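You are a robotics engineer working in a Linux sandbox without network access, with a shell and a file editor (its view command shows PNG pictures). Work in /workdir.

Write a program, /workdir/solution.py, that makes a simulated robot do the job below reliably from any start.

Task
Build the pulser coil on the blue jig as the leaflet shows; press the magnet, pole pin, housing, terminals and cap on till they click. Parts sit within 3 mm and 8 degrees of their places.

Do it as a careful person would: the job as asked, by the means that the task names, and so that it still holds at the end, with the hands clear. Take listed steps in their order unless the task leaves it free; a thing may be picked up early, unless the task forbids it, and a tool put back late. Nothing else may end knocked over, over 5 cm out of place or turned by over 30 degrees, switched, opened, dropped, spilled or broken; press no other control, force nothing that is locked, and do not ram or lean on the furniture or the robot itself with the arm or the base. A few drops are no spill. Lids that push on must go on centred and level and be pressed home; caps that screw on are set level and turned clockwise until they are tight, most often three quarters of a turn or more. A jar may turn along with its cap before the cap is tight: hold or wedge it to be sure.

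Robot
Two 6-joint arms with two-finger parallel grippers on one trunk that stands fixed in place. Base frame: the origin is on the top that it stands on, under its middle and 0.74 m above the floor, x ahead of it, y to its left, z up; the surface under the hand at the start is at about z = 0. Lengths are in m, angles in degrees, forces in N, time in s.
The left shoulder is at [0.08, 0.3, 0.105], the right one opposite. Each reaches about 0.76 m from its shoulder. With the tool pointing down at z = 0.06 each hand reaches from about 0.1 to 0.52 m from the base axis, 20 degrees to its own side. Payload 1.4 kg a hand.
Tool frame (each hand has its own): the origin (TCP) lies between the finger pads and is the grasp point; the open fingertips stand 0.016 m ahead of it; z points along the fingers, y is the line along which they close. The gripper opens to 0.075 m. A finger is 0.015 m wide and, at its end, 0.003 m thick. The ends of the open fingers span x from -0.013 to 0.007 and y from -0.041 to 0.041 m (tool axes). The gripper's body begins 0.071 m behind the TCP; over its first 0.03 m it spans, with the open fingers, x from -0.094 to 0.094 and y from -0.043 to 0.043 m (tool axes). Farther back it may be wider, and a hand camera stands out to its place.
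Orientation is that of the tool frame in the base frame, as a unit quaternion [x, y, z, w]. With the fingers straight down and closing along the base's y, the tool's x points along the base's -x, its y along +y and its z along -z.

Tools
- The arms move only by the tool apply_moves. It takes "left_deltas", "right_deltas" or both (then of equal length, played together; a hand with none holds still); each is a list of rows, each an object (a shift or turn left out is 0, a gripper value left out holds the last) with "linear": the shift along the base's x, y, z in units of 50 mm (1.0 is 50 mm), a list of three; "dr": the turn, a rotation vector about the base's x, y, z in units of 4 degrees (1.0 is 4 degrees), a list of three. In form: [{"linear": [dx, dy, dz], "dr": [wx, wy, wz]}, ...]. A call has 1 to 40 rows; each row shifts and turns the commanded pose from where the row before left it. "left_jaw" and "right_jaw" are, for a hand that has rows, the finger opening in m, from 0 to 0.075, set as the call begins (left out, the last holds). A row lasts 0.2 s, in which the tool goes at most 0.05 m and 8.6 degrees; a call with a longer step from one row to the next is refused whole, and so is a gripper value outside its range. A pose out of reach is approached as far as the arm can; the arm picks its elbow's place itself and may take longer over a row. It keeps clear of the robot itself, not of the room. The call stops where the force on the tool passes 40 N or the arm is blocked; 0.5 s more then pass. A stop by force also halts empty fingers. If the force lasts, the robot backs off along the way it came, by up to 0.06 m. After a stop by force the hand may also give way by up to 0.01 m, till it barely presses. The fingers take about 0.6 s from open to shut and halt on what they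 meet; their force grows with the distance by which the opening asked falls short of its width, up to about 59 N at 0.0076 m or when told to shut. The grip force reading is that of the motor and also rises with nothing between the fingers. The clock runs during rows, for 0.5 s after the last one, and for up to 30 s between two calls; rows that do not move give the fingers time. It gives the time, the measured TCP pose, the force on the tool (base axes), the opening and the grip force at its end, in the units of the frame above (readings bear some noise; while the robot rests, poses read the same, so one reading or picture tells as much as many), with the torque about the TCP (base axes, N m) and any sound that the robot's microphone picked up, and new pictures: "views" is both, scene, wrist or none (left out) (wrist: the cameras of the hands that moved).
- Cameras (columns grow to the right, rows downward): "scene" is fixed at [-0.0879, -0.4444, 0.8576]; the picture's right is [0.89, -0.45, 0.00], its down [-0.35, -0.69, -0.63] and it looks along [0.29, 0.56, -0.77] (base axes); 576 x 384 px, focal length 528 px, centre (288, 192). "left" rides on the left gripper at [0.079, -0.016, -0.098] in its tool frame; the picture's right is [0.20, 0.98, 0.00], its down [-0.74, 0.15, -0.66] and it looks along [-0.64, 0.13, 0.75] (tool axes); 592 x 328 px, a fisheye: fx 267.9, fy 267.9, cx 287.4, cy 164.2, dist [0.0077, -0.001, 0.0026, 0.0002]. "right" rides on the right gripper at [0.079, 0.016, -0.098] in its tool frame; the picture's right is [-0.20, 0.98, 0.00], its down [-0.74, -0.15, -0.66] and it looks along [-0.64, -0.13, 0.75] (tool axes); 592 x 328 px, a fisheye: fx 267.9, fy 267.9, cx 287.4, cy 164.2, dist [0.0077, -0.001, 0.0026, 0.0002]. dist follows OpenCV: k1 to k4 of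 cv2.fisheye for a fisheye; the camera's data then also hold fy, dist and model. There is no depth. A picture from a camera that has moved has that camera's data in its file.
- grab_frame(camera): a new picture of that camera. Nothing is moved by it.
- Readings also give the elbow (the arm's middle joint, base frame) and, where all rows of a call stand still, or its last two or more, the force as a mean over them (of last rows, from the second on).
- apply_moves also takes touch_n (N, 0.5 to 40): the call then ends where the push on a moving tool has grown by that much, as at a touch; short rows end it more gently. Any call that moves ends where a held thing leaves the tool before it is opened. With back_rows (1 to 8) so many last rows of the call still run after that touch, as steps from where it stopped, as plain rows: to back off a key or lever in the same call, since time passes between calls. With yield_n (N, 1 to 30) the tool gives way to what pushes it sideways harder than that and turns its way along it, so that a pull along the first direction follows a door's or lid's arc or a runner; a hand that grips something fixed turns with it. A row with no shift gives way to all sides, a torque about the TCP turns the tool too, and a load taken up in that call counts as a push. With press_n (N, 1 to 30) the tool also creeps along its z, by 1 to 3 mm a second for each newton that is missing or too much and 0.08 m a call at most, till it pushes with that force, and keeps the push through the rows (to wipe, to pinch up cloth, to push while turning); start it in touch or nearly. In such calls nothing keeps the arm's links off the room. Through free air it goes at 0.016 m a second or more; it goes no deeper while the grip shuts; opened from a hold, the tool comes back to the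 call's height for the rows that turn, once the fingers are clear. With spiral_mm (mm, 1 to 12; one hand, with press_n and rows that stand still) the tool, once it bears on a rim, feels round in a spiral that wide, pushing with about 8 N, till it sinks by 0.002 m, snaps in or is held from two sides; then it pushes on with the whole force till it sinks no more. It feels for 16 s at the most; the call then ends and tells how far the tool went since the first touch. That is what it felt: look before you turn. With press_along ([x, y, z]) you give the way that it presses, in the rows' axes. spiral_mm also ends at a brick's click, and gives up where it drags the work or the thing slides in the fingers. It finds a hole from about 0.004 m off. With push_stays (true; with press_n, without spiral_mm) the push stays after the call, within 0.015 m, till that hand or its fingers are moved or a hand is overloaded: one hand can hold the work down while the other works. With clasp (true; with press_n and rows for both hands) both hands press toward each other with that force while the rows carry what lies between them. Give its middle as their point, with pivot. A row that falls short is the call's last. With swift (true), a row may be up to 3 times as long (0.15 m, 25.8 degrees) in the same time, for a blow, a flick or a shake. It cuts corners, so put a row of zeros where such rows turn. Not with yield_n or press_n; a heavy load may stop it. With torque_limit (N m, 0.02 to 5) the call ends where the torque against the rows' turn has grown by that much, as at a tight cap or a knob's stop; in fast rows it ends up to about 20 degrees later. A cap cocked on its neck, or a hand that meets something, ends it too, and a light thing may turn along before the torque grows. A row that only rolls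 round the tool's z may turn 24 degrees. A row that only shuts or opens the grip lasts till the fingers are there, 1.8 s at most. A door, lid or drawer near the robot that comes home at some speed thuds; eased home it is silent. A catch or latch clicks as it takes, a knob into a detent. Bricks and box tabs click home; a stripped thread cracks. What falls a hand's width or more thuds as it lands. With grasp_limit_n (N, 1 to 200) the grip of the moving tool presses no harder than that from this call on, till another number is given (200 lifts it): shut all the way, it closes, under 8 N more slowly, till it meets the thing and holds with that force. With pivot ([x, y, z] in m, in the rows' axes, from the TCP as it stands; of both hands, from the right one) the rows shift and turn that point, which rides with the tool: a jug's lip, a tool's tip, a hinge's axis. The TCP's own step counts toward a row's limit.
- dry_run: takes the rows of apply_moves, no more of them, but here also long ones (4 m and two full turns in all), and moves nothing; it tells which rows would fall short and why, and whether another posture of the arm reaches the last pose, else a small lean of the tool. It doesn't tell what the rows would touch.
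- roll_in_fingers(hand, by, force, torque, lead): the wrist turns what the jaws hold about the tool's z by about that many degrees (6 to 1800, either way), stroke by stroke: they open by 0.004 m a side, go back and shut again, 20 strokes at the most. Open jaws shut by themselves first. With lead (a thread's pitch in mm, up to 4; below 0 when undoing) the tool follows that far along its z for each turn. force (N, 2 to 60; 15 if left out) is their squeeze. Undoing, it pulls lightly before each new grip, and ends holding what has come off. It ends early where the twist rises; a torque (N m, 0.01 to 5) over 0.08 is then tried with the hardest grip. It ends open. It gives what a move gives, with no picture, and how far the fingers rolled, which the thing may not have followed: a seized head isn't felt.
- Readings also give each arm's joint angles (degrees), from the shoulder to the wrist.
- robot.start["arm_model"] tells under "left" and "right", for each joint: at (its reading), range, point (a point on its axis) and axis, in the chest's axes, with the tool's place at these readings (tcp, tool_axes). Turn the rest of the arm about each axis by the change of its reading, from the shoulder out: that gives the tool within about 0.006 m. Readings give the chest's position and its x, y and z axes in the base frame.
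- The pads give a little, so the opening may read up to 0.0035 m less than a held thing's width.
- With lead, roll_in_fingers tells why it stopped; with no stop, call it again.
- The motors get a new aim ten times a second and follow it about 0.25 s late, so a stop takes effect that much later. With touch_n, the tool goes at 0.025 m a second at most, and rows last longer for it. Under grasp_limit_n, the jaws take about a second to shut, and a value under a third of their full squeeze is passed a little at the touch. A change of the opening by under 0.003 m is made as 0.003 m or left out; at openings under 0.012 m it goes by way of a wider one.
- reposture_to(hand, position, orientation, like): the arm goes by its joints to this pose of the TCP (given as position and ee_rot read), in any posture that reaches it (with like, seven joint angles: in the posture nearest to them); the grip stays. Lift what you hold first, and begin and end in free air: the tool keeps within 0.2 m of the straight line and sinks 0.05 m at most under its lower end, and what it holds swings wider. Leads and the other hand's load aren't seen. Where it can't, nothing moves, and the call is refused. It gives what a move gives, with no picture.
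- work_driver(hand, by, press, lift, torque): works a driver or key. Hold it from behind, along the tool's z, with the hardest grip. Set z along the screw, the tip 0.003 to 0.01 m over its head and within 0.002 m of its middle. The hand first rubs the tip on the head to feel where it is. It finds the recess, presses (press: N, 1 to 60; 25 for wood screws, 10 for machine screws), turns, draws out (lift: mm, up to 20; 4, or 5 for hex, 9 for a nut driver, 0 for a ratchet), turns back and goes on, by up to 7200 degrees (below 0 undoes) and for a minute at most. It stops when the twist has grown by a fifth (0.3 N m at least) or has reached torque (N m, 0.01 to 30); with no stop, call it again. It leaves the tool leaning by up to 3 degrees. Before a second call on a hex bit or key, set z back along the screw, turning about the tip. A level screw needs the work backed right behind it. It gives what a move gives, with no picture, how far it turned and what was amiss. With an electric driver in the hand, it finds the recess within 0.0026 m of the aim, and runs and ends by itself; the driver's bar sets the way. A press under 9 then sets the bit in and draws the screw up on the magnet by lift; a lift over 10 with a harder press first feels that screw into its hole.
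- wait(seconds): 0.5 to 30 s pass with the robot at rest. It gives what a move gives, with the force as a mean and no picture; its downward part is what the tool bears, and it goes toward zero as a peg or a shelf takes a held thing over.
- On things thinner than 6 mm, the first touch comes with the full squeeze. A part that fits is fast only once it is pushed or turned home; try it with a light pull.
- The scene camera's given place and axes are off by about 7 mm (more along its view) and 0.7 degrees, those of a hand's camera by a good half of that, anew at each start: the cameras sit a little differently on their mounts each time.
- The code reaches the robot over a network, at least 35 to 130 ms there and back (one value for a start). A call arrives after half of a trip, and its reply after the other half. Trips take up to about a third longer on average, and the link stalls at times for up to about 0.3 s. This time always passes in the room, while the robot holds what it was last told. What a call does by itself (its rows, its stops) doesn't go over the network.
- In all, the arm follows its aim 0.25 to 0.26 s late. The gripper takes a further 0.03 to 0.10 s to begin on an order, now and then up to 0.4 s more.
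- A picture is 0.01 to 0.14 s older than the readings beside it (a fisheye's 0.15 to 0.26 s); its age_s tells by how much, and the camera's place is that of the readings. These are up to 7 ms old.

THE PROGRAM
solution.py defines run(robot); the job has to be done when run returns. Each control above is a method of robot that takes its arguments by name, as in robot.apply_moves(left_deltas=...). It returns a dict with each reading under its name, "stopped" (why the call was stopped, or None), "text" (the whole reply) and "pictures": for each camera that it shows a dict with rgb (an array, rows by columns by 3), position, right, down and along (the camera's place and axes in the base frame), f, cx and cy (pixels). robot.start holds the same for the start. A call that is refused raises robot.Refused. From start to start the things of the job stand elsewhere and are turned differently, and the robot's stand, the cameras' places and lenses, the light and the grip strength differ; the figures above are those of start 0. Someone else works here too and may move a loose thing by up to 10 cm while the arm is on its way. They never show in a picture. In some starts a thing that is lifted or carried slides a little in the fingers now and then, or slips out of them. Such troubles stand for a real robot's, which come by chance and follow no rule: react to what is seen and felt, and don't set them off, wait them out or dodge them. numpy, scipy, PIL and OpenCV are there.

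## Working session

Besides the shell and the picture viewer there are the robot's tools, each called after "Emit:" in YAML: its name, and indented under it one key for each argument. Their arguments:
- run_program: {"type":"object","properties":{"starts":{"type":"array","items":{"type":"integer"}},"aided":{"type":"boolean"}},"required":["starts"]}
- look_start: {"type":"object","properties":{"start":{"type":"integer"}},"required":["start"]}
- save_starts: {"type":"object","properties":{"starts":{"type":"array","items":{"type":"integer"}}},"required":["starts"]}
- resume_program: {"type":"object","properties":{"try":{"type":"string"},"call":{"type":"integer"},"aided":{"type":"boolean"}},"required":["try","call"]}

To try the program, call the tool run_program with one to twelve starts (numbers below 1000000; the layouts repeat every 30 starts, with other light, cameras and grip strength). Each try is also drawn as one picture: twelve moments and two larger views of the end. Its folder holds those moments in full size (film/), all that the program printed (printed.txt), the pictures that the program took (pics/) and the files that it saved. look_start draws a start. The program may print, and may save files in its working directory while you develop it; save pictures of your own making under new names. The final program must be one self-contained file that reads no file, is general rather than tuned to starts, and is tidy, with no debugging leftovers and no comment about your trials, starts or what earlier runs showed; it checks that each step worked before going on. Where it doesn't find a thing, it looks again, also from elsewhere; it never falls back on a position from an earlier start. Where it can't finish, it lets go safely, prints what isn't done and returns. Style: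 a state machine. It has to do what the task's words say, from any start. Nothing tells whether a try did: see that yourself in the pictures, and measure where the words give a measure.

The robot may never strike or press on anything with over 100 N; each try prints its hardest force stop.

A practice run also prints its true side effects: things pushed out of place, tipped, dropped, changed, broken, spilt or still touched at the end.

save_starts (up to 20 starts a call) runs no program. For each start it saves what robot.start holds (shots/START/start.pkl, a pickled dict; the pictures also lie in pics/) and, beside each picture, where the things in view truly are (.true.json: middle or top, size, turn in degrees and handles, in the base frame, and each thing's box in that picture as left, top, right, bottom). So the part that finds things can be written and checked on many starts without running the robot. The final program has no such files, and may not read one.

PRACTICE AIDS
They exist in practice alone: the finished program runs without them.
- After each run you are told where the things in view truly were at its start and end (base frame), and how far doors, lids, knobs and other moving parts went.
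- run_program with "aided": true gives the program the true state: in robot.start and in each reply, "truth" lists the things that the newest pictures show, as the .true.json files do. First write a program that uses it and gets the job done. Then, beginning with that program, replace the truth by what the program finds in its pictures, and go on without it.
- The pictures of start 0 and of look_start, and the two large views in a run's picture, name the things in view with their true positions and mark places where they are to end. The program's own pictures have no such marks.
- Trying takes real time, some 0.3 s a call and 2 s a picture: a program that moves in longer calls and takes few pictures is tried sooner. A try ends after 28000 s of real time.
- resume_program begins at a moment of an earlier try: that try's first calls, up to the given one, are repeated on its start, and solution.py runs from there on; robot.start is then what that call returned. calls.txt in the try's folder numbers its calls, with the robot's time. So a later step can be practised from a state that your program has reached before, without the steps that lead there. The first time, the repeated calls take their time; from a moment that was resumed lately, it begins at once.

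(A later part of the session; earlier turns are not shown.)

```bash
cd /workdir && cat src/i_job.py | head -260
```

```text
# --------------------------------------------------------------------------------- the job

class State(Enum):
    FIND_JIG = auto()
    CALIBRATE = auto()
    SURVEY = auto()
    INSPECT = auto()
    GRASP = auto()
    SET_DOWN = auto()
    CARRY = auto()
    INSERT = auto()
    PRESS = auto()
    RELEASE = auto()
    CHECK = auto()
    TAMP = auto()
    UNDO = auto()
    EASE_OUT = auto()
    RECOVER = auto()
    FINISH = auto()
    END = auto()


class Job:
    """The state machine. Each state is the method of its name, which returns the next state."""

    MOST_SETBACKS = 12  # for one step
    MOST_LANDINGS = 28  # in search of a seat
    BRACKET_PLAY = spread((0.8, 0.8, 0.1), (0.1, 0.1, 1.2))
    CLOSE_LOOKS = (0.17, 10), (0.2, -12), (0.22, 28)  # distance and lean

    def __init__(self, robot):
        self.cell = Cell(robot)
        self.part = self.plan = None
        self.leads, self.visited, self.failed, self.landings = [], [], [], []
        self.setbacks = self.surveys = self.searches = self.carries = self.presses = 0
        self.refusals = self.undoings = 0

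    def run(self):
        state = State.FIND_JIG
        while state is not State.END:
            try:
                state = getattr(self, state.name.lower())()
            except (Setback, ValueError) as setback:  # the latter comes of a fit that breaks down
                print(f"{self.kind.name}: {setback}")
                state = self.once_more(State.RECOVER)

    def once_more(self, state):
        self.setbacks += 1
        return state if self.setbacks <= self.MOST_SETBACKS else State.FINISH

    # What the states share

    @property
    def missing(self):
        return [kind for kind, _ in STEPS[len(self.cell.built):]]

    @property
    def kind(self):
        return self.missing[0]

    @property
    def arm(self):
        return self.plan.arm

    @property
    def clicked(self):
        return self.cell.link.clicks > sum(part.kind.clicks for part in self.cell.built)

    @property
    def unsure(self):
        """The parts that may need a push on their tops: this step's and, after a pop, all that stick out."""
        return [self.part] + [part for part in self.cell.built if self.cell.link.popped and part.kind in (PIN, TERMINAL)]

    @property
    def gripping(self):
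        return -4 * MM < self.arm.opening - self.plan.width < 1.5 * MM

    def check_grip(self):
        if not self.gripping:
            raise Setback("it isn't between the fingers as it should be")

    def seat(self):
        """Where the part of this step belongs."""
        cell = self.cell
        kind, along = STEPS[len(cell.built)]
        base = [cell.jig, *(part for part in cell.built if not part.kind.round)][-1].pose()
        height = cell.jig.position[2] + kind.seat + kind.height / 2
        return pose([*apply(base, AHEAD * along)[:2], height], turn(UP * bearing(base[:3, 0])))

    def off_seat(self):
        return gap(self.seat(), self.part.pose())

    @property
    def sunk(self):
        return self.kind.travel and self.off_seat()[2] < min(0.6 * self.kind.travel, 3.6 * MM)

    def above_seat(self, height):
        """The tool's pose that holds the part this high over its seat."""
        return shifted(self.seat(), UP * height) @ inverse(self.part.local())

    def rests_on_rim(self):
        self.check_grip()
        self.cell.touches(self.part, self.kind.shape.corners, JIG_TOP + self.kind.seat + self.kind.travel)

    def watch(self, carried=False):
        """Look at the work, and at the part in the hand, which may have slid."""
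        cell, arm = self.cell, self.arm
        view = cell.photo(arm)
        cell.sight(arm, view, cell.jig, 0.5)
        if carried:
            cell.sight_carried(arm, view)
        elif arm.held:
            cell.belief.loosen(arm.held, spread((0.2, 0, 0.3), 0))
            cell.sight(arm, view, arm.held, 0.4)
        for part in cell.built:
            if part.kind is BRACKET:
                cell.belief.fade(part, 0.95)
            if not part.kind.round:
                cell.sight(arm, view, part)
        return view

    def let_go(self, opening):
        """Open the fingers and draw them up off the part."""
        arm, part = self.arm, self.part
        if arm.held:
            part.put(part.pose(), spread(1.5, 3))
            arm.held = None
        arm.set_jaw(opening)
        top = apply(part.pose(), part.shape.corners)[:, 2].max()
        arm.lift(max(top - apply(arm.pose(), FINGERTIP)[:, 2].min(), 0) + 12 * MM)

    def expect_part(self):
        """Note that the part should lie about where it was last known to be."""
        self.leads.append(Lead(self.kind, self.part.pose(), 1.0))

    # The states

    def find_jig(self):
        """The scene camera shows the jig; if it doesn't, the hands look for it."""
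        cell = self.cell

        def views():
            if not self.setbacks:
                yield View(cell.link.robot.start["pictures"]["scene"])
            cell.park()
            if self.setbacks % 2 == 0:
                yield View(cell.link.call("grab_frame", camera="scene")["pictures"]["scene"])
            for arm, x in product(cell.arms, (0.25, 0.35)):
                yield cell.look_at(arm, AHEAD * x, 0.25, 15, 5 * self.setbacks)

        for view in filter(None, views()):
            if (place := spot_jig(view)) is not None:
                cell.add_jig(place)
                return State.CALIBRATE
        raise Setback("the jig is nowhere to be seen")

    def calibrate(self):
        """Look at the jig from several sides, to learn where the hands and their cameras truly are."""
        cell = self.cell
        for arm in cell.arms:
            seen = 0
            for station in ((0.23, 12, 0), (0.19, -10, -45), (0.2, 25, -30), (0.19, -5, 40)):
                if view := cell.look_at(arm, cell.jig.position, *station):
                    cell.sight(arm, view, arm.fingers)
                    if not seen:
                        cell.glimpse_jig(arm, view)
                    seen += bool(cell.sight(arm, view, cell.jig, 0.5))
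            if seen < 3 - self.setbacks // 2:
                raise Setback(f"the {arm.name} hand doesn't see the jig where it seemed to be")
        return State.SURVEY

    def survey(self):
        """Look over the whole bench for the parts, each time from other places."""
        cell, stations = self.cell, []
        middle = cell.jig.position * [1, 1, 0]
        aside = towards(2.4 * self.surveys) * 0.04 * bool(self.surveys)
        self.surveys += 1
        for arm in cell.arms[::-1]:
            stations += [(arm, middle + aside + [x, y * arm.side, 0], 0.25, lean) for x, y, lean in
                         ((-0.13, 0.06, 5), (0, 0.05, 15), (0.11, 0.06, 22), (0.11, 0.21, 20), (0, 0.23, 8))]
            stations.append((arm, arm.chain.foot + aside + towards(-0.6 * arm.side) * 0.17, 0.23, -12))
        cell.boards, cell.loose, self.leads, self.visited = [], [], [], []
        finder = Finder(cell, list(cell.look_around(stations)), spread(2.5, 0.5), grid(middle, SURVEYED))
        cell.bench = finder.bench()
        finder.find_boards()
        for kind in sorted(self.missing, key=PLAINEST_FIRST.index):
            leads = finder.leads(kind, 5)
            self.leads += leads[:3 + 2 * self.searches]
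            if leads and leads[0].merit > Lead.LIKELY:
                cell.add_loose(kind, leads[0].place)
        return State.INSPECT

    @property
    def enough(self):
        """A doubtful find counts only once the whole bench has been searched for a better one."""
        return Lead.LIKELY * (1 if self.searches else 0.5)

    def best_lead(self):
        leads = [lead for lead in self.leads if lead.kind is self.kind and lead.promise > self.enough]
        return max(leads, key=lambda lead: lead.promise) if leads and len(self.visited) < 8 else None

    def inspect(self):
        """Take a close look at where the next part seems to lie, and at all that lies around it."""
        cell, lead = self.cell, self.best_lead()
        if not lead:
            self.searches += 1
            raise Setback("it isn't in sight")
        point = np.minimum(lead.place[:3, 3], [1, 1, 0.03])
        self.visited.append(point)
        arms = sorted(cell.arms, key=lambda arm: abs(norm(point - arm.chain.foot) - 0.33))
        stations = [(arm, point, distance, lean, swing + 15 * np.sin(2.4 * self.setbacks))
                    for (distance, lean), arm, swing in product(self.CLOSE_LOOKS, arms, (-25, 25, -55, 55, 0))]
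        views = list(islice(cell.look_around(stations), 2 + (self.setbacks > 1)))
        self.leads.remove(lead)
        if not views:
            raise Setback("no hand can get a close look at it")
        finder = Finder(cell, views, spread(1.5, 0.3), grid(point, (0.07, 0.07)))
        for board in cell.boards:
            finder.refit(board, spread((4, 4, 0.1), (0.05, 0.05, 1)))
        finder.lay_out()
        self.leads = [other for other in self.leads if other.kind is not self.kind or not other.near(point, 0.02)]
        older = list(self.leads)
        for found, part in self.take_stock(finder, lead):
            if found.kind is self.kind and found.near(point, 0.03) and found.merit > self.enough:
                self.part = part
                return State.GRASP if found.merit > 0 or lead.inspected or found is self.best_lead() else State.INSPECT
        self.leads = [other for other in self.leads if other not in older or other.kind is not self.kind
                      or other.merit > min(lead.merit - 0.08, 0)]
        return State.INSPECT

    def take_stock(self, finder, lead):
        """Find anew the parts that lie around a lead. One whose two ends look alike is taken
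        not to have turned round."""
        cell, finds = self.cell, []
        stale = [part for part in cell.loose if lead.near(part.position, 0.06)]
        cell.loose = [part for part in cell.loose if part not in stale]
        for kind in sorted(self.missing, key=PLAINEST_FIRST.index):
            leads = finder.leads(kind, 4 if kind is self.kind else 2)
            if found := max(leads, key=lambda each: each.merit + 0.05 * each.near(self.visited[-1], 0.02), default=None):
                if kind in REVERSIBLE and found.place[:3, 2] @ lead.place[:3, 2] < -0.3 and kind is lead.kind:
                    found.place = turned_over(found.place)
                found.inspected = any(found.near(spot, 0.03) for spot in self.visited)
                self.leads.append(found)
                same = [part for part in stale if part.kind is kind and found.near(part.position, 0.02)]
                if found.merit > (Lead.LIKELY if same or kind is self.kind else 0.05):
                    stale = [part for part in stale if part not in same]
                    finds.append((found, cell.add_loose(kind, found.place)))
        cell.loose += [part for part in stale if part.kind is not self.kind and not self.setbacks]
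        return finds

    def grasp(self):
        cell, part = self.cell, self.part
        plan = self.plan = Planner(cell, part, self.seat(), self.failed, self.setbacks).best()
        arm = plan.arm

        def above(height):
            tool = part.pose() @ plan.grip
            return shifted(tool, unit(UP - tool[:3, 1] * tool[2, 1]) * height)

        self.failed.append(above(0))
```

```bash
cd /workdir && cat src/i_job.py | tail -n +261
```

```text
        rise = apply(part.pose(), part.shape.corners)[:, 2].max() - apply(above(0), FINGERTIP)[:, 2].min()
        cell.go(arm, above(rise + 12 * MM), jaw=plan.opening + 15 * MM)
        if not cell.sight(arm, self.watch() if cell.jig.distance(part.position) < 0.05 else cell.photo(arm), part):
            raise Setback("it isn't where it was")
        arm.move([above(rise + 3 * MM)], pace=0.005, rest=2, jaw=plan.opening)
        arm.settle(above(rise + 3 * MM), 0.7 * MM, 3)
        arm.nudge(gap(arm.pose(), above(2 * MM)), pace=0.004)
        cell.sight(arm, cell.photo(arm), part)
        if part.kind.round:
            self.feel_floor(above(0))
        arm.settle(above(0), 0.6 * MM, 5)
        short = gap(above(0), arm.pose())
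        if norm(short[:2]) > 3 * MM or short[2] > min(0.6 * rise, 6 * MM):
            raise Setback("the fingers don't get down beside it")
        arm.nudge(UP * max(arm.lag - 5 * MM, 0), rest=7, jaw=0, grasp_limit_n=45)
        if not self.gripping:
            arm.set_jaw(plan.opening)
            raise Setback("the fingers don't get hold of it")
        self.leads = [lead for lead in self.leads if lead.kind is not part.kind or not lead.near(part.position, 0.01)]
        self.visited, self.landings, self.searches, self.carries = [], [], 0, 0
        slip = gap(inverse(plan.grip), inverse(arm.pose()) @ part.pose()) * [1, 0, 1, 0, 1, 0]
        part.put(shifted(inverse(plan.grip if plan.hold is None else plan.hold), slip),
                 spread((0.8, 0.3, 1.2), (0.7, 2, 0.7)), arm)
        cell.loose.remove(part)
        arm.held = part
        if self.clicked:
            return State.EASE_OUT if part.kind is MAGNET and self.refusals else State.RELEASE
        arm.lift(0.02)
        self.check_grip()
        return State.SET_DOWN if plan.hold is None else State.CARRY

    def feel_floor(self, tool):
        """Touch the surface beside the part, as pictures tell too little of a small part's distance."""
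        cell, arm = self.cell, self.arm
        floor = self.part.shape.lowest(self.part.pose())
        drop = apply(tool, FINGERTIP)[:, 2].min() - floor
        if cell.risk(shifted(tool, UP * (1.5 * MM - drop)), arm.points(), self.part) < 2.5:
            arm.settle(tool, 1.2 * MM, 2)
            if arm.lower(drop + 7 * MM) and abs(apply(arm.pose(), FINGERTIP)[:, 2].min() - floor - 1.5 * MM) < 5 * MM:
                cell.touches(arm, FINGERTIP, floor)
            arm.nudge(UP * (arm.lag + drop), pace=0.004)

    def set_down(self):
        """Put the part on the bench, to take it anew from there."""
        cell, arm, part = self.cell, self.arm, self.part
        spot = self.plan.spot
        if spot is None:
            spot = Planner(cell, part, self.seat()).put_away(self.plan)
        cell.go(arm, shifted(spot, UP * 8 * MM), pace=0.02)
        arm.lower(20 * MM)
        arm.nudge(UP * (arm.lag - MM), pace=0.004)
        self.let_go(self.plan.width + 20 * MM)
        self.expect_part()
        if part.kind is PIN and self.refusals >= 3 and self.undoings < 2:
            return State.UNDO
        return self.once_more(State.INSPECT)

    def carry(self):
        """Bring the part over its seat. A small one first touches the rim, which tells its height."""
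        cell, arm, kind = self.cell, self.arm, self.kind
        self.carries += 1
        self.landings, self.presses = [], 0
        across = unit(self.above_seat(0)[:3, 1] * [1, 1, 0])
        aside = across * np.copysign(5 * MM, across @ (cell.jig.position - self.seat()[:3, 3]))
        aside *= kind.round and kind.travel > 0
        cell.go(arm, shifted(self.above_seat(kind.travel + 12 * MM), aside), pace=0.02)
        self.check_grip()
        self.watch(carried=True)
        goal = shifted(self.above_seat(kind.travel + 5 * MM), aside)
        arm.move([goal], pace=0.004, rest=1)
        arm.settle(goal, 1.5 * MM, 2)
        if kind.round and arm.lower(12 * MM):
            self.rests_on_rim()
        self.watch()
        return State.INSERT

    def insert(self):
        """Set the part on its seat. While it lands on a rim, lift it a little and try beside that,
        farther and farther from the middle."""
        arm, kind, landings = self.arm, self.kind, self.landings
        if self.clicked:
            return State.PRESS
        if len(landings) == self.MOST_LANDINGS:
            raise Setback("it doesn't go into its seat")
        misses = sum(height < min(landings) + 5 * MM for height in landings)
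        aside = np.r_[towards(2.4 * misses), UP * np.sin(1.7 * misses)] * spread(0.5, 0.4) * np.sqrt(max(misses - 2, 0))
        goal = shifted(self.above_seat(self.off_seat()[2] + 2 * MM if landings else kind.travel + 5 * MM), aside)
        lifted = shifted(arm.aim, UP * (arm.lag + 1.5 * MM + goal[2, 3] - arm.pose()[2, 3]))
        arm.send([lifted, shifted(lifted, gap(arm.pose(), goal) * [1, 1, 0, 1, 1, 1] * 0.8)], pace=0.004, rest=1)
        if not landings:
            arm.settle(goal, 0.8 * MM, 2)
        if arm.lower(self.off_seat()[2] + 4 * MM) and kind is PIN:
            self.rests_on_rim()
        landings.append(self.off_seat()[2])
        self.check_grip()
        if self.sunk:
            return State.PRESS
        if len(landings) % 3 == 1 or kind is PIN:
            self.watch()
        if kind.guided or kind.travel and len(landings) < 9:
            return State.INSERT
        return State.PRESS if norm(self.off_seat()[:2] - aside[:2]) < 1.4 * MM else State.INSERT

    def press(self):
        """Push the part down, harder and harder till it clicks."""
        arm, part, kind = self.arm, self.part, self.kind
        joints, point = arm.joints, part.position if arm.held else apply(arm.pose(), FINGERTIP.mean(0))
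        self.presses += 1
        for force in (10, 17, 23, 29) if kind.clicks else (6,):
            arm.push(joints, point, force)
            if self.clicked:
                break
        arm.push(joints, point, 1)
        if self.clicked or not arm.held:
            return State.RELEASE
        if self.plan.steep:
            part.place = turned_over(part.place)
            raise Setback("it doesn't click with this end down")
        if self.presses >= (2 if kind is PIN else 6):
            self.refusals += kind is PIN
            raise Setback("it doesn't click")
        return State.RELEASE if kind.guided else State.INSERT

    def release(self):
        self.let_go(self.plan.width + 6 * MM)
        return State.CHECK

    def check(self):
        """A part is home once it has clicked or, if it isn't one that clicks, is seen in its seat."""
        cell, part, kind = self.cell, self.part, self.kind
        part.put(self.seat(), spread(0.3, 0.4) if self.clicked else spread(1.5, (3, 3, 0.01 if kind.round else 2)))
        cell.loose.append(part)
        seen = cell.sight(self.arm, self.watch(), part, 0.4)
        if not (seen or self.clicked):
            stations = [(self.arm, part.position, 0.17, 10, swing) for swing in (-30, 30, 0)]
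            seen = any(cell.sight(self.arm, view.evened, part, 0.33) for view in cell.look_around(stations))
        seated = seen and norm(self.off_seat()[:3]) < (4 if kind.clicks else 2.8) * MM and tilt_of(part.pose()) < 7 * DEG
        cell.loose.remove(part)
        if self.clicked or seated and not kind.clicks:
            base = cell.built[0] if cell.built else cell.jig
            part.put(inverse(base.pose()) @ self.seat(), spread(0.3, 0.4) if cell.built else self.BRACKET_PLAY, base)
            cell.link.popped &= not kind.clicks
            cell.built.append(part)
            self.failed, self.setbacks, self.refusals = [], 0, 0
            return State.INSPECT if self.missing else State.FINISH
        self.expect_part()
        if not seated:
            raise Setback("it doesn't sit right")
        if self.presses <= 2 * len(self.unsure) and kind is not PIN:
            return State.TAMP
        self.part = cell.add_loose(kind, turned_over(self.seat()) if kind in REVERSIBLE else self.seat())
        return self.once_more(State.GRASP)

    def tamp(self):
        """Press on a part's top with the shut fingertips."""
        cell, arm, part = self.cell, self.arm, self.unsure[self.presses % len(self.unsure)]

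        def above(height):
            place = self.seat() if part is self.part else part.pose()
            top = apply(place, [0 if part.kind.round else 13 * MM, 0, part.kind.height / 2 + height])
            return hand_pose(top, bearing(top - arm.chain.foot)) @ pose(-FINGERTIP.mean(0))

        cell.go(arm, above(15 * MM), jaw=0)
        self.watch()
        arm.settle(above(7 * MM), 0.6 * MM)
        arm.lower(12 * MM)
        return State.PRESS

    def undo(self):
        """The pin won't click on a magnet that is upside down, so go back to the magnet."""
        self.failed, self.setbacks = [], 0
        self.undoings += 1
        self.leads = [lead for lead in self.leads if lead.kind is not MAGNET]
        self.part = self.cell.add_loose(MAGNET, self.cell.built.pop().pose())
        return State.GRASP

    def ease_out(self):
        """Rock the part till it pops out of its seat, to turn it over on the bench."""
        arm, start = self.arm, self.arm.pose()
        for angle in np.array([16, -16, 19, -19, 22, -22, 25, -25]) * DEG:
            arm.move([arm.within_reach(shifted(start, np.r_[0, 0, 0, self.seat()[:3, 1] * angle]))], rest=2)
            if not self.clicked:
                self.part.place, self.refusals = turned_over(self.part.place), 0
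                arm.lift(0.02)
                return State.SET_DOWN
        arm.move([start], rest=2)
        raise Setback("it doesn't come out")

    def recover(self):
        """Get clear after a setback, and take the step up again from where that is possible."""
        cell = self.cell
        if not cell.bench:
            return State.FIND_JIG
        if self.plan and self.clicked:
            return State.RELEASE
        if self.plan and self.arm.held:
            self.arm.set_jaw(0)
            if self.gripping:
                self.arm.lift(0.015)
                return State.CARRY if self.plan.spot is None and self.carries < 2 and not self.landings else State.SET_DOWN
            self.let_go(self.plan.width + 6 * MM)
            if norm(self.off_seat()[:2]) < 4 * MM:
                return State.CHECK
            self.expect_part()
        for arm in cell.arms:
            if arm.pose()[2, 3] < 0.06:
                arm.lift(0.065 - arm.pose()[2, 3])
        return State.INSPECT if self.best_lead() else State.SURVEY

    def finish(self):
        """Put down what is still held, take the hands away and tell what isn't done."""
        if self.plan and self.arm.held:
            with suppress(Setback):
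                self.set_down()
            if self.arm.held:
                with suppress(Setback):
                    self.arm.lower(0.2)
                    self.let_go(self.plan.width + 10 * MM)
        with suppress(Setback):
            self.cell.park()
        print("Not done: " + ", ".join(kind.name for kind in self.missing) if self.missing else "The coil is built.")
        return State.END


def run(robot):
    Job(robot).run()
```

```bash
cd /workdir && dev/s 026_start125 | tail -70; cat dev/s dev/q
```

```text
0:D 8:UNDO pole pin 8:G 25:EASE_OUT magnet 26! the right arm was stopped 29:C 37:N 45:P 50:I pole pin 58:G 80:C 87:N 93:P 98:N 109:P 114! it doesn't click 116:D 124:I pole pin 135:G 159:C 168:N 186:P 191:N 195:P 200! it doesn't click 202:D 210:I pole pin 219:G 238:C 247:N 256:P 261:N 265:P 270! it doesn't click 272:D 280:UNDO pole pin 280:G 294:EASE_OUT magnet 296:D 298! something holds the right arm back 300:C 300! there is no way for the right arm 302:C 302! there is no way for the right arm 304:D 306! something holds the right arm back 308:D 310! something holds the right arm back 312:D 314! something holds the right arm back 316:D 318! something holds the right arm back 320:D 322! something holds the right arm back 324:D 326! something holds the right arm back 328:D 330! something holds the right arm back 332:D 334! something holds the right arm back 336:D 338! something holds the right arm back 340:D 342! something holds the right arm back 342:FINISH magnet 342:D 344! something holds the right arm back 
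#!/bin/bash
# dev/s RUN : state/setback overview in one line
/workdir/dev/d $1 400 | grep "^\[[0-9]*\] \(==\|!!!\)" | grep -v "RELEASE\|CHECK\|RECOVER" | sed 's/ cpu.*//; s/\] == /:/; s/\] !!! setback/!/; s/^\[//; s/INSPECT/I/; s/GRASP.*/G/; s/CARRY.*/C/; s/INSERT.*/N/; s/PRESS.*/P/; s/SET_DOWN.*/D/; s/SURVEY.*/SURVEY/' | tr '\n' ' '; echo
#!/bin/bash
# dev/q RUN a b [exclude]: compact log
/workdir/dev/r $1 $2 $3 "${4:-xxx}" 300 | sed -E 's/ (ok|NO) sc ([0-9.]+) su ([0-9]+) \[[^]]*\]/ \1 \2/; s/ tilt / t/; s/(off \[[^ ]+ [^ ]+ [^ ]+) [^]]*\] F \[[^ ]+ [^ ]+ ([^]]*)\]/\1] F\2/; s/ w [0-9.]+//; s/ [lr] see / /; s/\. / /g; s/\.\]/]/g' | cut -c1-170
```

View /workdir/runs/026_start125/film.png

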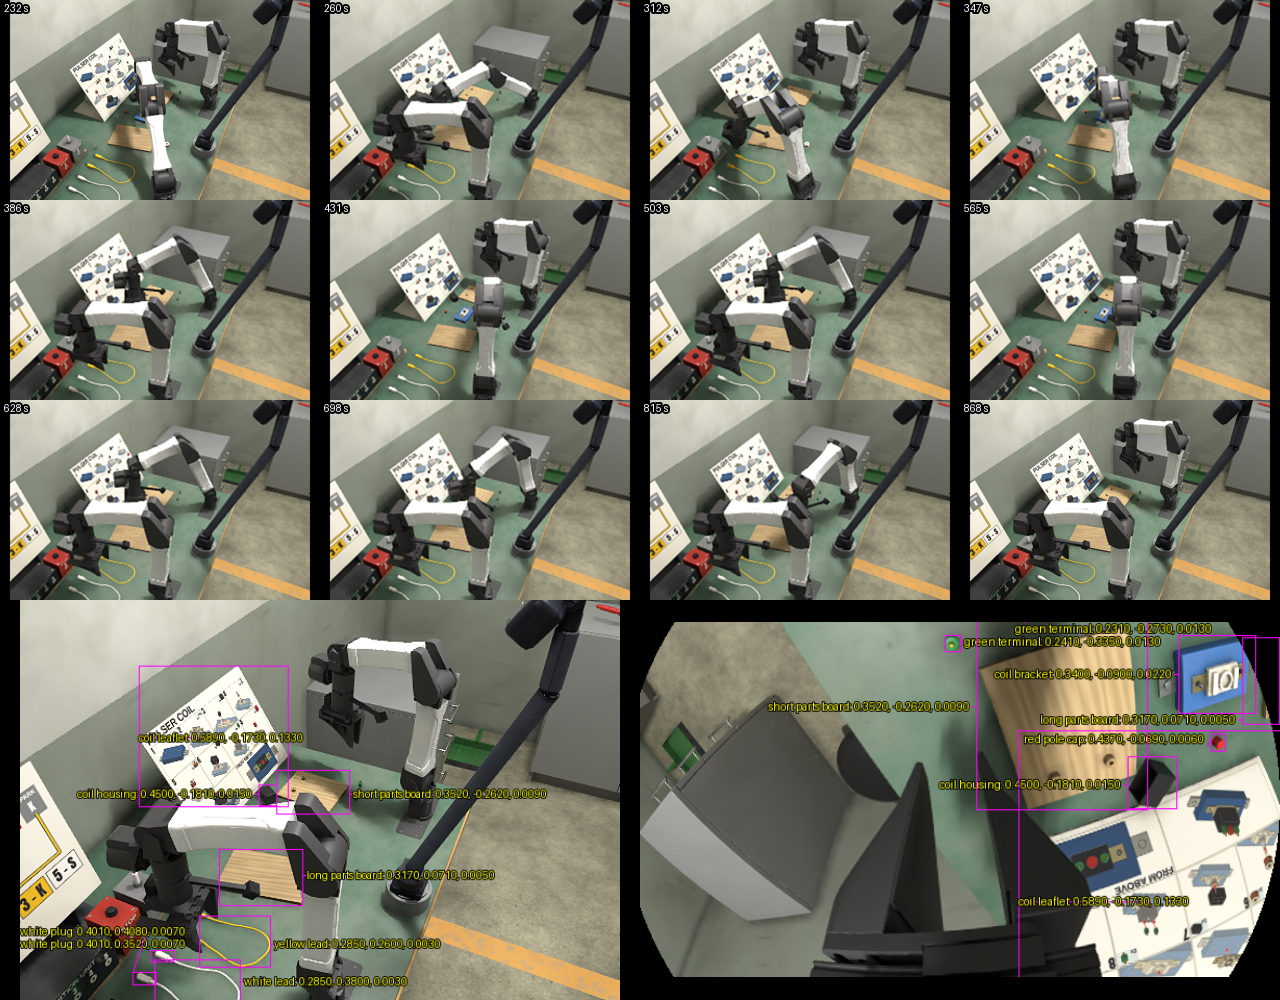

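```bash
cd /workdir; dev/q 026_start125 8 30 '##'; echo ......; dev/q 026_start125 280 310 '##'
```

```text
[8] == UNDO pole pin
[8] == GRASP magnet
[12] plan right at [355.4 -85.3 28.6] t0 lean 0 heading 31 24 cost 3.67 risk 1.69 seat heading 31
[15] bracket ok 0.49 at [0.1 -0.6 22.6] t0.3 true [0 0 22] 0
[15] magnet ok 0.67 at [-1 -0.9 28.6] t0.1 true [0 0 28] 180
[21] magnet ok 0.56 at [-1 -0.9 28.7] t0.1 true [0 0 28] 180
[25] == EASE_OUT magnet
[26] !!! setback the right arm was stopped
[26] == RECOVER magnet
[29] == CARRY magnet
......
[280] == UNDO pole pin
[280] == GRASP magnet
[282] plan right at [355.6 -85.5 28.3] t0 lean 0 heading 32 24 cost 3.70 risk 1.73 seat heading 32
[285] bracket ok 0.49 at [-0.1 -0.5 22.4] t0.5 true [0 0 22] 0
[285] magnet ok 0.65 at [-0.4 -0.7 28.3] t0.2 true [0 0 28] 180
[291] magnet ok 0.65 at [-0.4 -0.7 28.3] t0.2 true [0 0 28] 180
[294] == EASE_OUT magnet
[296] == SET_DOWN magnet
[298] !!! setback something holds the right arm back
[298] == RECOVER magnet
[300] == CARRY magnet
[300] !!! setback there is no way for the right arm
[300] == RECOVER magnet
[302] == CARRY magnet
[302] !!! setback there is no way for the right arm
[302] == RECOVER magnet
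[304] == SET_DOWN magnet
[306] !!! setback something holds the right arm back
[306] == RECOVER magnet
[308] == SET_DOWN magnet
[310] !!! setback something holds the right arm back
[310] == RECOVER magnet
```

```bash
cd /workdir && cat src/e_arm.py
```

```text
# -------------------------------------------------------------------------------- the arms

class Setback(Exception):
    """A step didn't work out."""


class Link:
    """The robot, its latest reply, and how many parts it has heard click home and not pop out."""

    def __init__(self, robot):
        self.robot, self.reply, self.clicks, self.popped = robot, robot.start, 0, False

    def call(self, control, **arguments):
        try:
            reply = getattr(self.robot, control)(**arguments)
        except self.robot.Refused as refusal:
            raise Setback(f"the robot refused: {refusal}") from refusal
        heard = " ".join(line for line in reply["text"].splitlines() if line.startswith("heard"))
        self.clicks += heard.count("snap") - heard.count("pop")
        self.popped |= "pop" in heard
        if control in ("apply_moves", "reposture_to"):
            self.reply = reply
        return reply


class Arm:
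    """One arm. Its methods take and give true poses; only aim and reading are the motors' own."""

    PLAY = np.array([0.15, 0.04, 0.04, 0.2, 0.15, 0.15]) * DEG
    HANDY = 0.23  # a distance from the shoulder where the hand is in nobody's way
    STIFFNESS = np.array([80, 80, 80, 10, 10, 10])  # N m for each radian

    def __init__(self, name, link, belief):
        self.name, self.link, self.belief = name, link, belief
        self.chain = Chain(link.reply["arm_model"][name], np.array(link.reply["chest position"]))
        self.side = np.sign(self.chain.foot[1])
        self.keys = self.offsets, self.play, self.bend = [(name, k) for k in ("offsets", "play", "bend")]
        belief.reset(self.offsets, np.array([1.2, 1.0, 1.2, 2.5, 1.2, 3.0]) * DEG)
        belief.reset(self.play, self.PLAY)
        belief.reset(self.bend, spread(1.5, 0.4))
        self.aim, self.give, self.stopped = self.reading, 0.0, False
        self.joints = self.chain.solve(self.reading)
        mount = inverse(self.reading) @ View(link.reply["pictures"][name]).pose
        self.camera = Thing(belief, mount, spread(3.2, 0.25), carrier=self)
        self.fingers = Thing(belief, np.eye(4), spread(0.01, 0.01), self.finger_shape(), self)
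        self.held = None

    def value(self, what):
        return np.array(self.link.reply[f"{self.name}_{what}"])

    @property
    def reading(self):
        return pose(self.value("position"), Rotation.from_quat(self.value("ee_rot")).as_matrix())

    @property
    def opening(self):
        return float(self.value("gripper_width"))

    @property
    def force(self):
        return self.value("ft_force")

    def finger_shape(self):
        return finger_shape(round(self.opening / MM, 1))

    def points(self):
        return hand_points(round(self.opening / MM), round(self.opening / MM))

    def pose(self):
        joints = self.joints + self.belief[self.offsets] + self.belief[self.play]
        return shifted(shifted(self.chain.forward(joints), self.belief[self.bend]), UP * self.give)

    def motor_joints(self, goal):
        joints = self.chain.solve(shifted(goal, -self.belief[self.bend]))
        return None if joints is None else joints - self.belief[self.offsets] - self.belief[self.play]

    def room(self, goal):
        return self.chain.room(self.motor_joints(goal))

    def within_reach(self, goal, most=90 * DEG):
        """The goal, turned as little as the joints need: away from the shoulder, or to an easier pose."""
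        out = bearing(goal[:3, 3] - self.chain.foot)
        axes = np.cross(towards(out), UP), unit(gap(goal, hand_pose(goal[:3, 3], out, 30 * DEG))[3:])
        for angle, axis in product(np.arange(0, most, 2 * DEG), axes):
            turned = shifted(goal, np.r_[0, 0, 0, axis * angle])
            if self.room(turned) > 2.5 * DEG:
                return turned
        raise Setback(f"the {self.name} hand can't reach {goal[:3, 3].round(3)}")

    def aim_for(self, goal):
        joints = self.motor_joints(goal)
        if self.chain.room(joints) < 0:
            raise Setback(f"the {self.name} hand can't reach {goal[:3, 3].round(3)}")
        return self.chain.forward(joints)

    def rows(self, aims, pace):
        """The steps that lead through these aims, at most pace a row."""
        steps, last = [], self.aim
        for aim in aims:
            step = gap(last, aim)
            count = int(max(norm(step[:3]) / pace, norm(step[3:]) / (8 * DEG))) + 1
            steps += [step / count] * count
            last = aim
        return steps

    def deltas(self, steps):
        return {f"{self.name}_deltas": [{"linear": (s[:3] / 0.05).tolist(), "dr": (s[3:] / (4 * DEG)).tolist()}
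                                        for s in steps]}

    def send(self, aims, pace=0.03, rest=0, jaw=None, **options):
        """Lead the motors through these aims."""
        steps = self.rows(aims, pace) + [np.zeros(6)] * rest
        if jaw is not None:
            options[f"{self.name}_jaw"] = float(np.clip(jaw, 0, 0.075))
        for start in range(0, len(steps), 40):
            reply = self.drive("apply_moves", **self.deltas(steps[start:start + 40]), **options)
            if reply["stopped"] or "out of reach" in reply["text"] or "now the measured" in reply["text"]:
                self.aim, self.give, self.stopped = self.reading, 0.0, True
                raise Setback(f"the {self.name} arm was stopped")
        self.aim = [self.aim, *aims][-1]
        self.give = np.interp(self.lag / MM, (3, 8, 45), (0, 0.7, 2.6)) * MM  # of the links, unseen by the motors

    def drive(self, control, **arguments):
        """The farther the joints go, the less still holds of their play and the links' bend."""
        before, reply = self.reading, self.link.call(control, **arguments)
        joints = self.chain.solve(self.reading, self.value("joint angles")[Chain.MOVING] * DEG)
        moved = gap(before, self.reading)
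        way = norm(moved[:3]) + 0.15 * norm(moved[3:])
        self.belief.fade(self.play, np.exp(-0.005 - way / 0.06 - np.abs(joints - self.joints) / (1.5 * DEG)))
        self.belief.fade(self.bend, np.exp(-way / 0.5))
        self.joints = joints
        self.fingers.shape = self.finger_shape()
        return reply

    def move(self, goals, **options):
        self.send([self.aim_for(goal) for goal in goals], **options)

    def nudge(self, step, **options):
        self.send([shifted(self.aim, step)], **options)

    def settle(self, goal, within, tries=6):
        """Creep up to a nearby goal against the joints' friction, but not against a hindrance."""
        for _ in range(tries):
            error = gap(self.pose(), goal)
            if norm(error[:3]) < within and norm(error[3:]) < 0.8 * DEG or self.lag > 9 * MM and error[2] < 0:
                return
            self.nudge(error * np.repeat([0.8, 0.5], 3), pace=0.004, rest=1)

    @property
    def lag(self):
        """How far the motors aim below the tool; it tells how hard the hand bears down."""
        return self.reading[2, 3] - self.aim[2, 3]

    def lower(self, most):
        """Go down, by this much at most, till the hand bears lightly on something."""
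        lowest = self.reading[2, 3] - most
        while self.reading[2, 3] > lowest:
            before = self.reading[2, 3]
            self.nudge(-UP * (7.5 * MM - min(self.lag, 5.5 * MM)), pace=0.002)
            if before - self.reading[2, 3] < 0.8 * MM and (self.force[2] > 2.2 or self.lag > 10 * MM):
                return True
        return False

    def push(self, joints, point, force):
        """Aim the soft joints beyond these angles, so that the hand presses straight down at point."""
        load = -UP * force
        torques = self.chain.motion(joints)[1] @ np.r_[load, np.cross(point - self.pose()[:3, 3], load)]
        self.send([self.chain.forward(joints + torques / self.STIFFNESS)], pace=0.004, rest=1)

    def set_jaw(self, opening):
        self.send([], rest=3, jaw=opening)

    def lift(self, height):
        """Go straight up. After a stop only a move by the joints tells the motors' aim again."""
        goal = self.within_reach(shifted(self.pose(), UP * height))
        if self.stopped:
            with suppress(Setback):
                aim = self.aim_for(goal)
                self.drive("reposture_to", hand=self.name, like=self.value("joint angles").tolist(),
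                           position=aim[:3, 3].tolist(), orientation=Rotation.from_matrix(aim[:3, :3]).as_quat().tolist())
                self.stopped = bool(self.link.reply["stopped"])
                self.aim = self.reading if self.stopped else aim
        self.move([goal], pace=0.006)

    def route(self, goal, height, tucked=False):
        """Poses that lead straight up, round the shoulder at this height, and down to the goal.
        Tucked, the arm swings at a handy length."""
        def polar(a):
            out = (a[:3, 3] - self.chain.foot)[:2]
            twist = turn_vector(hand_pose(0 * UP, bearing(out))[:3, :3].T @ a[:3, :3])
            return np.r_[bearing(out), norm(out), a[2, 3], twist]

        def cartesian(p):
            position = self.chain.foot + [p[1] * np.cos(p[0]), p[1] * np.sin(p[0]), p[2]]
            return hand_pose(position, p[0]) @ pose(rotation=turn(p[3:]))

        corners = np.array([polar(a) for a in (self.pose(), self.pose(), goal, goal)])
        corners[1:3, 2] = np.maximum(corners[1:3, 2], height)
        if tucked:
            corners = corners[[0, 1, 1, 2, 2, 3]]
            corners[2:4, 1] = self.HANDY
        poses = []
        for a, b in zip(corners, corners[1:]):
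            count = int(np.ceil(norm((b - a) * [0.3, 1, 1, 0.2, 0.2, 0.2]) / 0.026))
            poses += [cartesian(p) for p in np.linspace(a, b, count + 1)[1:]]
        return [self.within_reach(a) for a in poses[:-1]] + [goal]

    def may_follow(self, route):
        """Whether the robot's own check lets the arm go this way, with some room at its end."""
        around = [shifted(route[-1], towards(angle * DEG) * 7 * MM) for angle in (0, 90, 180, 270)]
        aims = [self.aim] + [self.aim_for(a) for a in route[::-len(route) // 36][::-1] + around if self.room(a) > 0]
        reply = self.link.call("dry_run", **self.deltas([gap(a, b) for a, b in zip(aims, aims[1:])]))
        return "would meet" not in reply["text"]
```

```bash
cd /workdir && cat src/f_cell.py src/h_plan.py
```

```text
# --------------------------------------------------------------------------- the workplace

@lru_cache(maxsize=32)
def hand_points(narrow, wide):
    """Points on the hand, in tool axes, while its jaws go between two openings (mm)."""
    points = list(product(np.linspace(-94, 94, 11), np.linspace(-45, 45, 5), (-71, -120)))
    points += product((-105, -55, -5), (-40, 0, 40), (-160, -200))
    for z in (15, 11, 6, 0, -7, -15, -25, -36, -48, -60):
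        back = np.interp(z, (-62, 15), (-72, -6.9))
        outer = wide / 2 + np.interp(z, (-62, -12, 15), (28, 7.6, 2.9))
        points += product(np.linspace(back, 6.4, 6), (-outer, -narrow / 2, narrow / 2, outer), [z])
    return np.array(points) * MM


class Cell:
    """The robot at its bench, and all that it knows of both."""

    def __init__(self, robot):
        self.link, self.belief = Link(robot), Belief()
        self.arms = [Arm(name, self.link, self.belief) for name in ("right", "left")]
        self.parked = set()
        self.jig = self.strap = self.rig = self.bench = None
        self.boards, self.loose, self.built = [], [], []

    def photo(self, arm):
        view = View(self.link.call("grab_frame", camera=arm.name)["pictures"][arm.name])
        view.pose = arm.camera.pose()
        view.blockers = [(arm.fingers.shape, inverse(arm.camera.local()), 0.8 * MM)]
        return view

    @property
    def fixtures(self):
        return [self.jig, self.strap, *self.boards]

    @property
    def things(self):
        return self.fixtures + self.built + self.loose

    def sight(self, arm, view, thing, least=0.3):
        """Look for a thing in a hand's new picture and, if it is there, learn from it."""
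        seen = view.in_blue() if thing is self.jig else copy(view) if thing is arm.fingers else view
        if thing is arm.fingers:
            seen.blockers = []
        found = thing.find(arm.camera, seen, self.things + [arm.held] * bool(arm.held), least)
        view.pose = arm.camera.pose()
        return found

    def sight_carried(self, arm, view):
        """Look at the part in a hand. If it fits far better elsewhere, it has slid in the fingers."""
        before, outcomes = self.belief.state(), []
        swivel = 0 if arm.held.kind.round else 8
        for slide, doubt in ((spread(0, 0), 0), (spread((2.5, 0, 3), (0, swivel, 0)), 0.1)):
            self.belief.restore(before)
            self.belief.loosen(arm.held, slide)
            found = self.sight(arm, view, arm.held)
            outcomes.append(((found.merit if found else 0.25) - doubt, self.belief.state()))
        self.belief.restore(max(outcomes, key=first)[1])

    def glimpse_jig(self, arm, view):
        """Take in roughly where a hand's picture has the jig, so that its edges can be found."""
        def where():
            return inverse(arm.camera.pose()) @ self.jig.pose()

        if (place := spot_jig(view)) is not None:
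            rates = self.belief.rates(where, arm.camera.keys + self.jig.keys)[:3]
            self.belief.measure(rates, gap(where(), inverse(view.pose) @ place)[:3], [6 * MM] * 3)

    def touches(self, thing, corners, height):
        """Take in that the lowest of these corners of a thing is at this height."""
        def where():
            return pose(min(apply(thing.pose(), corners), key=lambda point: point[2]))

        rates = self.belief.rates(where, thing.keys)[2:3]
        self.belief.measure(rates, [height - where()[2, 3]], [0.4 * MM])

    def risk(self, tool, points, but=None):
        """A measure of how near points that ride on a tool come to anything: 3 for a touch."""
        margin = 0.07 * np.maximum(FINGERTIP[0, 2] - points[:, 2], 0)
        points = apply(tool, points)
        gaps = [4 * (points[:, 2] - margin).min(), (self.bench.wall_distance(points) - margin).min(),
                norm(apply(tool, HAND_CAMERA)[:2]) - TRUNK_FOOT]
        near = [thing for thing in self.things if thing is not but and norm(thing.position - tool[:3, 3]) < 0.22]
        gaps += [thing.distance(points, margin, 4 if thing in (self.strap, *self.boards) else 1).min()
                 for thing in near + [self.rig] * bool(self.rig)]
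        return 3 * np.exp(-np.array(gaps) / (2.5 * MM)).sum()

    def lowest_route(self, arm, goal, tucked):
        """The lowest route to a goal that keeps the hand and its load well clear, and what risk is left."""
        if not self.bench:
            return 0, arm.route(goal, min(arm.pose()[2, 3], goal[2, 3]), tucked)
        points, routes = hand_points(0, round(arm.opening / MM) + 5), []
        if arm.held:
            points = np.r_[points, apply(arm.held.local(), arm.held.shape.corners)]
        with suppress(Setback):
            for height in np.arange(0.075 if arm.held else 0.06, 0.16, 0.015):
                route = arm.route(goal, height, tucked)
                level = [shifted(a, -UP * 8 * MM) for a in route if a[2, 3] > height - MM]
                routes.append((max(self.risk(a, points) for a in level), route))
                if routes[-1][0] < 0.1:
                    break
        return min(routes, key=first, default=(np.inf, None))

    def way(self, arm, goal):
        """The safest route to a goal that the arm may take; None if there is none."""
        if arm.stopped:
            arm.lift(0.02)
        routes = []
        for tucked in (False, True):
            with suppress(Setback):
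                risk, route = self.lowest_route(arm, arm.within_reach(goal), tucked)
                if risk < 20 and arm.may_follow(route):
                    routes.append((risk, route))
                if routes and risk < 0.5:
                    break
        return min(routes, key=first)[1] if routes else None

    def travel(self, arm, route, **options):
        if not route:
            raise Setback(f"there is no way for the {arm.name} arm")
        self.parked.discard(arm)
        arm.move(route, rest=1, **options)
        if norm(gap(arm.aim, arm.reading)[:3]) > 15 * MM:
            raise Setback(f"something holds the {arm.name} arm back")

    def park(self, but=None):
        for arm in self.arms:
            if arm is not but and arm not in self.parked:
                out = arm.side * 12 * DEG
                self.travel(arm, self.way(arm, hand_pose(arm.chain.foot + towards(out) * arm.HANDY + UP * 0.14, out)))
                self.parked.add(arm)

    def go(self, arm, goal, **options):
        self.park(but=arm)
        self.travel(arm, self.way(arm, goal), **options)

    def look_at(self, arm, point, distance, lean, swing=0.0):
        """A picture of a point from this far, just ahead of the fingertips; swing turns the hand.
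        None if the arm can't get there."""
        tool = hand_pose(point, bearing(point - arm.chain.foot) - arm.side * swing * DEG, lean * DEG)
        tool = tool @ pose(-apply(arm.camera.local(), unit(np.array([0, -0.22, 1])) * distance))
        try:
            tool = arm.within_reach(tool, 30 * DEG)
        except Setback:
            return None
        if self.bench and self.risk(tool, hand_points(0, 75)) > 1:
            return None
        self.park(but=arm)
        if not (route := self.way(arm, tool)):
            return None
        self.travel(arm, route, jaw=0.075)
        return self.photo(arm)

    def look_around(self, stations):
        """Pictures from those stations that can be reached, placed by the jig where they show it."""
        for arm, *station in stations:
            if view := self.look_at(arm, *station):
                self.sight(arm, view, self.jig, 0.5)
                yield view

    def add_jig(self, place):
        self.jig = Thing(self.belief, place, spread((14, 14, 0.3), (0.05, 0.05, 2.5)), JIG)
        self.strap = Thing(Belief(), pose(UP * (STRAP_TOP - JIG_TOP)), spread(0, 0), STRAP, self.jig)

    def add_loose(self, kind, place):
        tilt, heading = (0.2, 0.01) if kind.round and abs(place[2, 2]) > 0.9 else (1, 3)
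        self.loose.append(Thing(self.belief, place, spread((3, 3, 0.5), (tilt, tilt, heading)), kind.shape, kind=kind))
        return self.loose[-1]


# ------------------------------------------------------------------------ choosing a grip

@dataclass
class Plan:
    """How to take a part, and where to."""

    arm: Arm
    grip: np.ndarray  # the tool's pose in the part's frame
    width: float  # of the part between the fingers
    opening: float
    cost: float
    hold: np.ndarray = None  # the same grip in the frame that the part has on the jig
    spot: np.ndarray = None  # or else the tool's pose for setting it down on the bench

    @property
    def steep(self):
        """Whether the fingers stand at a steep angle to the part's axis, as on a lying terminal."""
        return self.grip[2, 2] > -np.cos(40 * DEG)


class Planner:
    """Finds a way to bring a part to its seat or, failing that, into a better pose on the bench."""

    LEANS = np.array([-36, -30, -20, -10, 0, 10, 20, 30, 36]) * DEG

    def __init__(self, cell, part, seat, failed=(), setbacks=0):
        self.cell, self.part, self.seat, self.failed = cell, part, seat, failed
        self.too_risky = 9 + 2 * setbacks
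        self.kind, self.place = part.kind, part.pose()
        self.quarters = round(tilt_of(self.place) / (np.pi / 2))

    def best(self):
        grips = sorted(self.grips(), key=lambda plan: plan.cost)
        for finish in (self.to_seat, self.to_its_foot, self.to_free_spot):
            plans = (finish(grip) for grip in grips if self.can_take(grip))
            while some := list(islice(filter(None, plans), 16)):
                for plan in sorted(some, key=lambda plan: plan.cost):
                    end = plan.spot if plan.hold is None else self.seat @ plan.hold
                    self.cell.park(but=plan.arm)
                    if all(self.cell.way(plan.arm, goal) for goal in (self.place @ plan.grip, end)):
                        return plan
        raise Setback("neither hand can take it where it lies")

    def grips(self):
        if self.kind.round and self.quarters != 1:
            axes = [towards(angle) for angle in np.arange(24) * 15 * DEG]
        else:
            axes = [axis for axis in (*np.eye(3), *-np.eye(3)) if abs(self.place[2, :3] @ axis) < 0.45]
        for axis, lean in product(axes, self.LEANS):
            across = self.place[:3, :3] @ axis
            down = unit(across * across[2] - UP)
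            rotation = np.c_[np.cross(across, down), across, down] @ turn(-ACROSS * lean)
            grip = self.grip_at(self.place[:3, :3].T @ rotation)
            width = (*self.kind.size, self.kind.height)[np.abs(axis).argmax()]
            if self.kind is PIN and grip[2, 2] > 0.2:  # coming from the head's side, the fingers take the head
                grip, width = shifted(grip, -UP * 6 * MM), max(width, PIN_HEAD * MM)
            risk, opening, tool = self.safest(self.place @ grip, width)
            for arm in self.cell.arms * int(risk < self.too_risky):
                repeats = sum(np.exp(-norm(gap(tool, other)[3:]) / 0.6) for other in self.failed)
                cost = risk + self.strain(arm, tool) + 2 * repeats + 0.3 * (width > self.kind.size[1])
                yield Plan(arm, inverse(self.place) @ tool, width, opening, cost)

    def fits(self, tool, width):
        """Whether the jaws can shut to this width without meeting a wider stretch of the part."""
        corners = apply(inverse(tool) @ self.place, self.kind.shape.corners)
        return finger_shape(round(width / MM) + 4).distance(corners).min() > 1.2 * MM

    def safest(self, tool, width):
        """Where it is tight, the jaws open less and grip a little off the part's middle, or higher up."""
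        short = self.kind.shape.lowest(self.place) + 0.6 * MM - apply(tool, FINGERTIP)[:, 2].min()
        options = [(np.inf, width, tool)]
        for up, off in product((0, 3) if self.quarters else (0,), (0, -3, 3)):
            aside = shifted(tool, UP * (max(short, 0) + up * MM) + np.cross(tool[:3, 1], UP) * off * MM)
            for play in (10, 6.5, 4.5) if self.fits(aside, width) else ():
                opening, handicap = width + play * MM, 12 / play - 1.2 + abs(off) / 2 + up / 1.5
                if len(options) == 1 or handicap < min(map(first, options)) < 100:
                    options.append((self.risk(aside, width, opening) + handicap, opening, aside))
        return min(options, key=first)

    def grip_at(self, rotation):
        """The tool's pose in the part's frame when it is turned like this."""
        tips = FINGERTIP @ rotation.T
        onward = UP if rotation[2, 2] > 0.2 else -UP
        position = (rotation[:, 2] * 7.8 * MM - tips.mean(0)) * [1, 1, 0]
        return pose(position + onward * (self.kind.height / 2 - self.kind.bare - (tips @ onward).max()), rotation)

    def risk(self, tool, narrow, wide):
        return self.cell.risk(tool, hand_points(round(narrow / MM), round(wide / MM)), self.part)

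    @staticmethod
    def strain(arm, tool):
        """How awkward a pose is for an arm."""
        out = (tool[:3, 3] - arm.chain.foot)[:2]
        roll = wrapped(bearing(tool[:3, 1]) - bearing(out) - np.pi / 2)
        lean = np.arcsin(tool[2, 0])
        return (roll / 1.4) ** 2 + max(lean, -1.5 * lean) / 0.4 + ((norm(out) - 0.31) / 0.17) ** 2

    @staticmethod
    def can_lower(arm, tool, height):
        return all(arm.room(shifted(tool, UP * z)) > 3 * DEG for z in (0, height))

    def can_take(self, plan):
        return self.can_lower(plan.arm, self.place @ plan.grip, 0.035)

    def to_seat(self, plan):
        if plan.steep and (self.kind is not TERMINAL or plan.grip[2, 2] > -np.cos(62 * DEG)):
            return None
        if self.kind is PIN and plan.grip[2, 0] < -np.sin(25 * DEG):  # the camera would see it too flatly to centre it
            return None
        options = []
        for angle in np.arange(0, 360, 15 if self.kind.round else 180) * DEG:
            hold = pose(rotation=turn(UP * angle)) @ plan.grip
            cost = self.strain(plan.arm, self.seat @ hold)
            if cost < 7:
                options.append((cost + self.risk(self.seat @ hold, plan.width, plan.width + 6 * MM), hold))
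        for cost, hold in sorted(options, key=first):
            if cost < self.too_risky and self.can_lower(plan.arm, self.seat @ hold, self.kind.travel + 0.012):
                return replace(plan, hold=hold, cost=plan.cost + cost)
        return None

    def to_its_foot(self, plan):
        """Tip it so far that it falls a quarter turn nearer to upright. A terminal wouldn't stand."""
        return self.to_bench(plan, self.quarters - 1) if self.quarters and self.kind is not TERMINAL else None

    def to_free_spot(self, plan):
        return self.to_bench(plan, self.quarters)

    def put_away(self, plan):
        """The tool's pose for setting down a part that is in the hand."""
        plan = replace(plan, grip=inverse(self.part.local()))
        for quarters in range(3):
            if way := self.to_bench(plan, quarters):
                return way.spot
        raise Setback("there is no room to set it down")

    def to_bench(self, plan, quarters):
        options = []
        for (handicap, spot), roll, lean in product(self.free_spots[plan.arm], np.arange(-100, 101, 20) * DEG, self.LEANS):
            place = hand_pose(spot, bearing(spot - plan.arm.chain.foot) + roll, lean) @ inverse(plan.grip)
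            askew = abs(tilt_of(place) - quarters * np.pi / 2)
            if askew < (12 if quarters == self.quarters == 1 else 30) * DEG:
                place = shifted(place, -UP * self.kind.shape.lowest(place))
                tool = place @ plan.grip
                cost = handicap + askew / (5 * DEG) + self.strain(plan.arm, tool) + self.risk(tool, plan.width, plan.width + 20 * MM)
                options.append((cost + (self.righting(place) if quarters == 1 else 0), tool))
        for cost, tool in sorted(options, key=first):
            if self.can_lower(plan.arm, tool, 0.03):
                return replace(plan, spot=tool, cost=plan.cost + cost)
        return None

    def righting(self, place):
        """The cost of the steep grip that stands the part up once it lies like this."""
        tool = hand_pose(place[:3, 3] + UP * 2 * MM, bearing(-place[:3, 2]), self.LEANS[-1]) @ pose(-FINGERTIP.mean(0))
        width = self.kind.size[0]
        return min(self.strain(arm, tool) for arm in self.cell.arms) + min(self.risk(tool, width, width + 10 * MM), 15)

    @cached_property
    def free_spots(self):
        """For each arm, some handy spots of bare bench with much room around them, and a handicap for each."""
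        spots, room = self.cell.bench.bare_spots()
        room = np.minimum(room, spots[:, 0] - 0.13)
        for thing in self.cell.things:
            room = np.minimum(room, thing.distance(spots))
        best = {arm: [] for arm in self.cell.arms}
        for arm in best:
            handicaps = 200 * np.maximum(0.05 - room, 0) + 20 * (np.abs(norm(spots - arm.chain.foot) - 0.32)
                                                                 + np.maximum(norm(spots - [0.24, 0, 0]) - 0.08, 0))
            for _ in range(3):
                best[arm].append((handicaps.min(), spots[handicaps.argmin()]))
                handicaps[norm(spots - spots[handicaps.argmin()]) < 0.04] = np.inf
        return best
```

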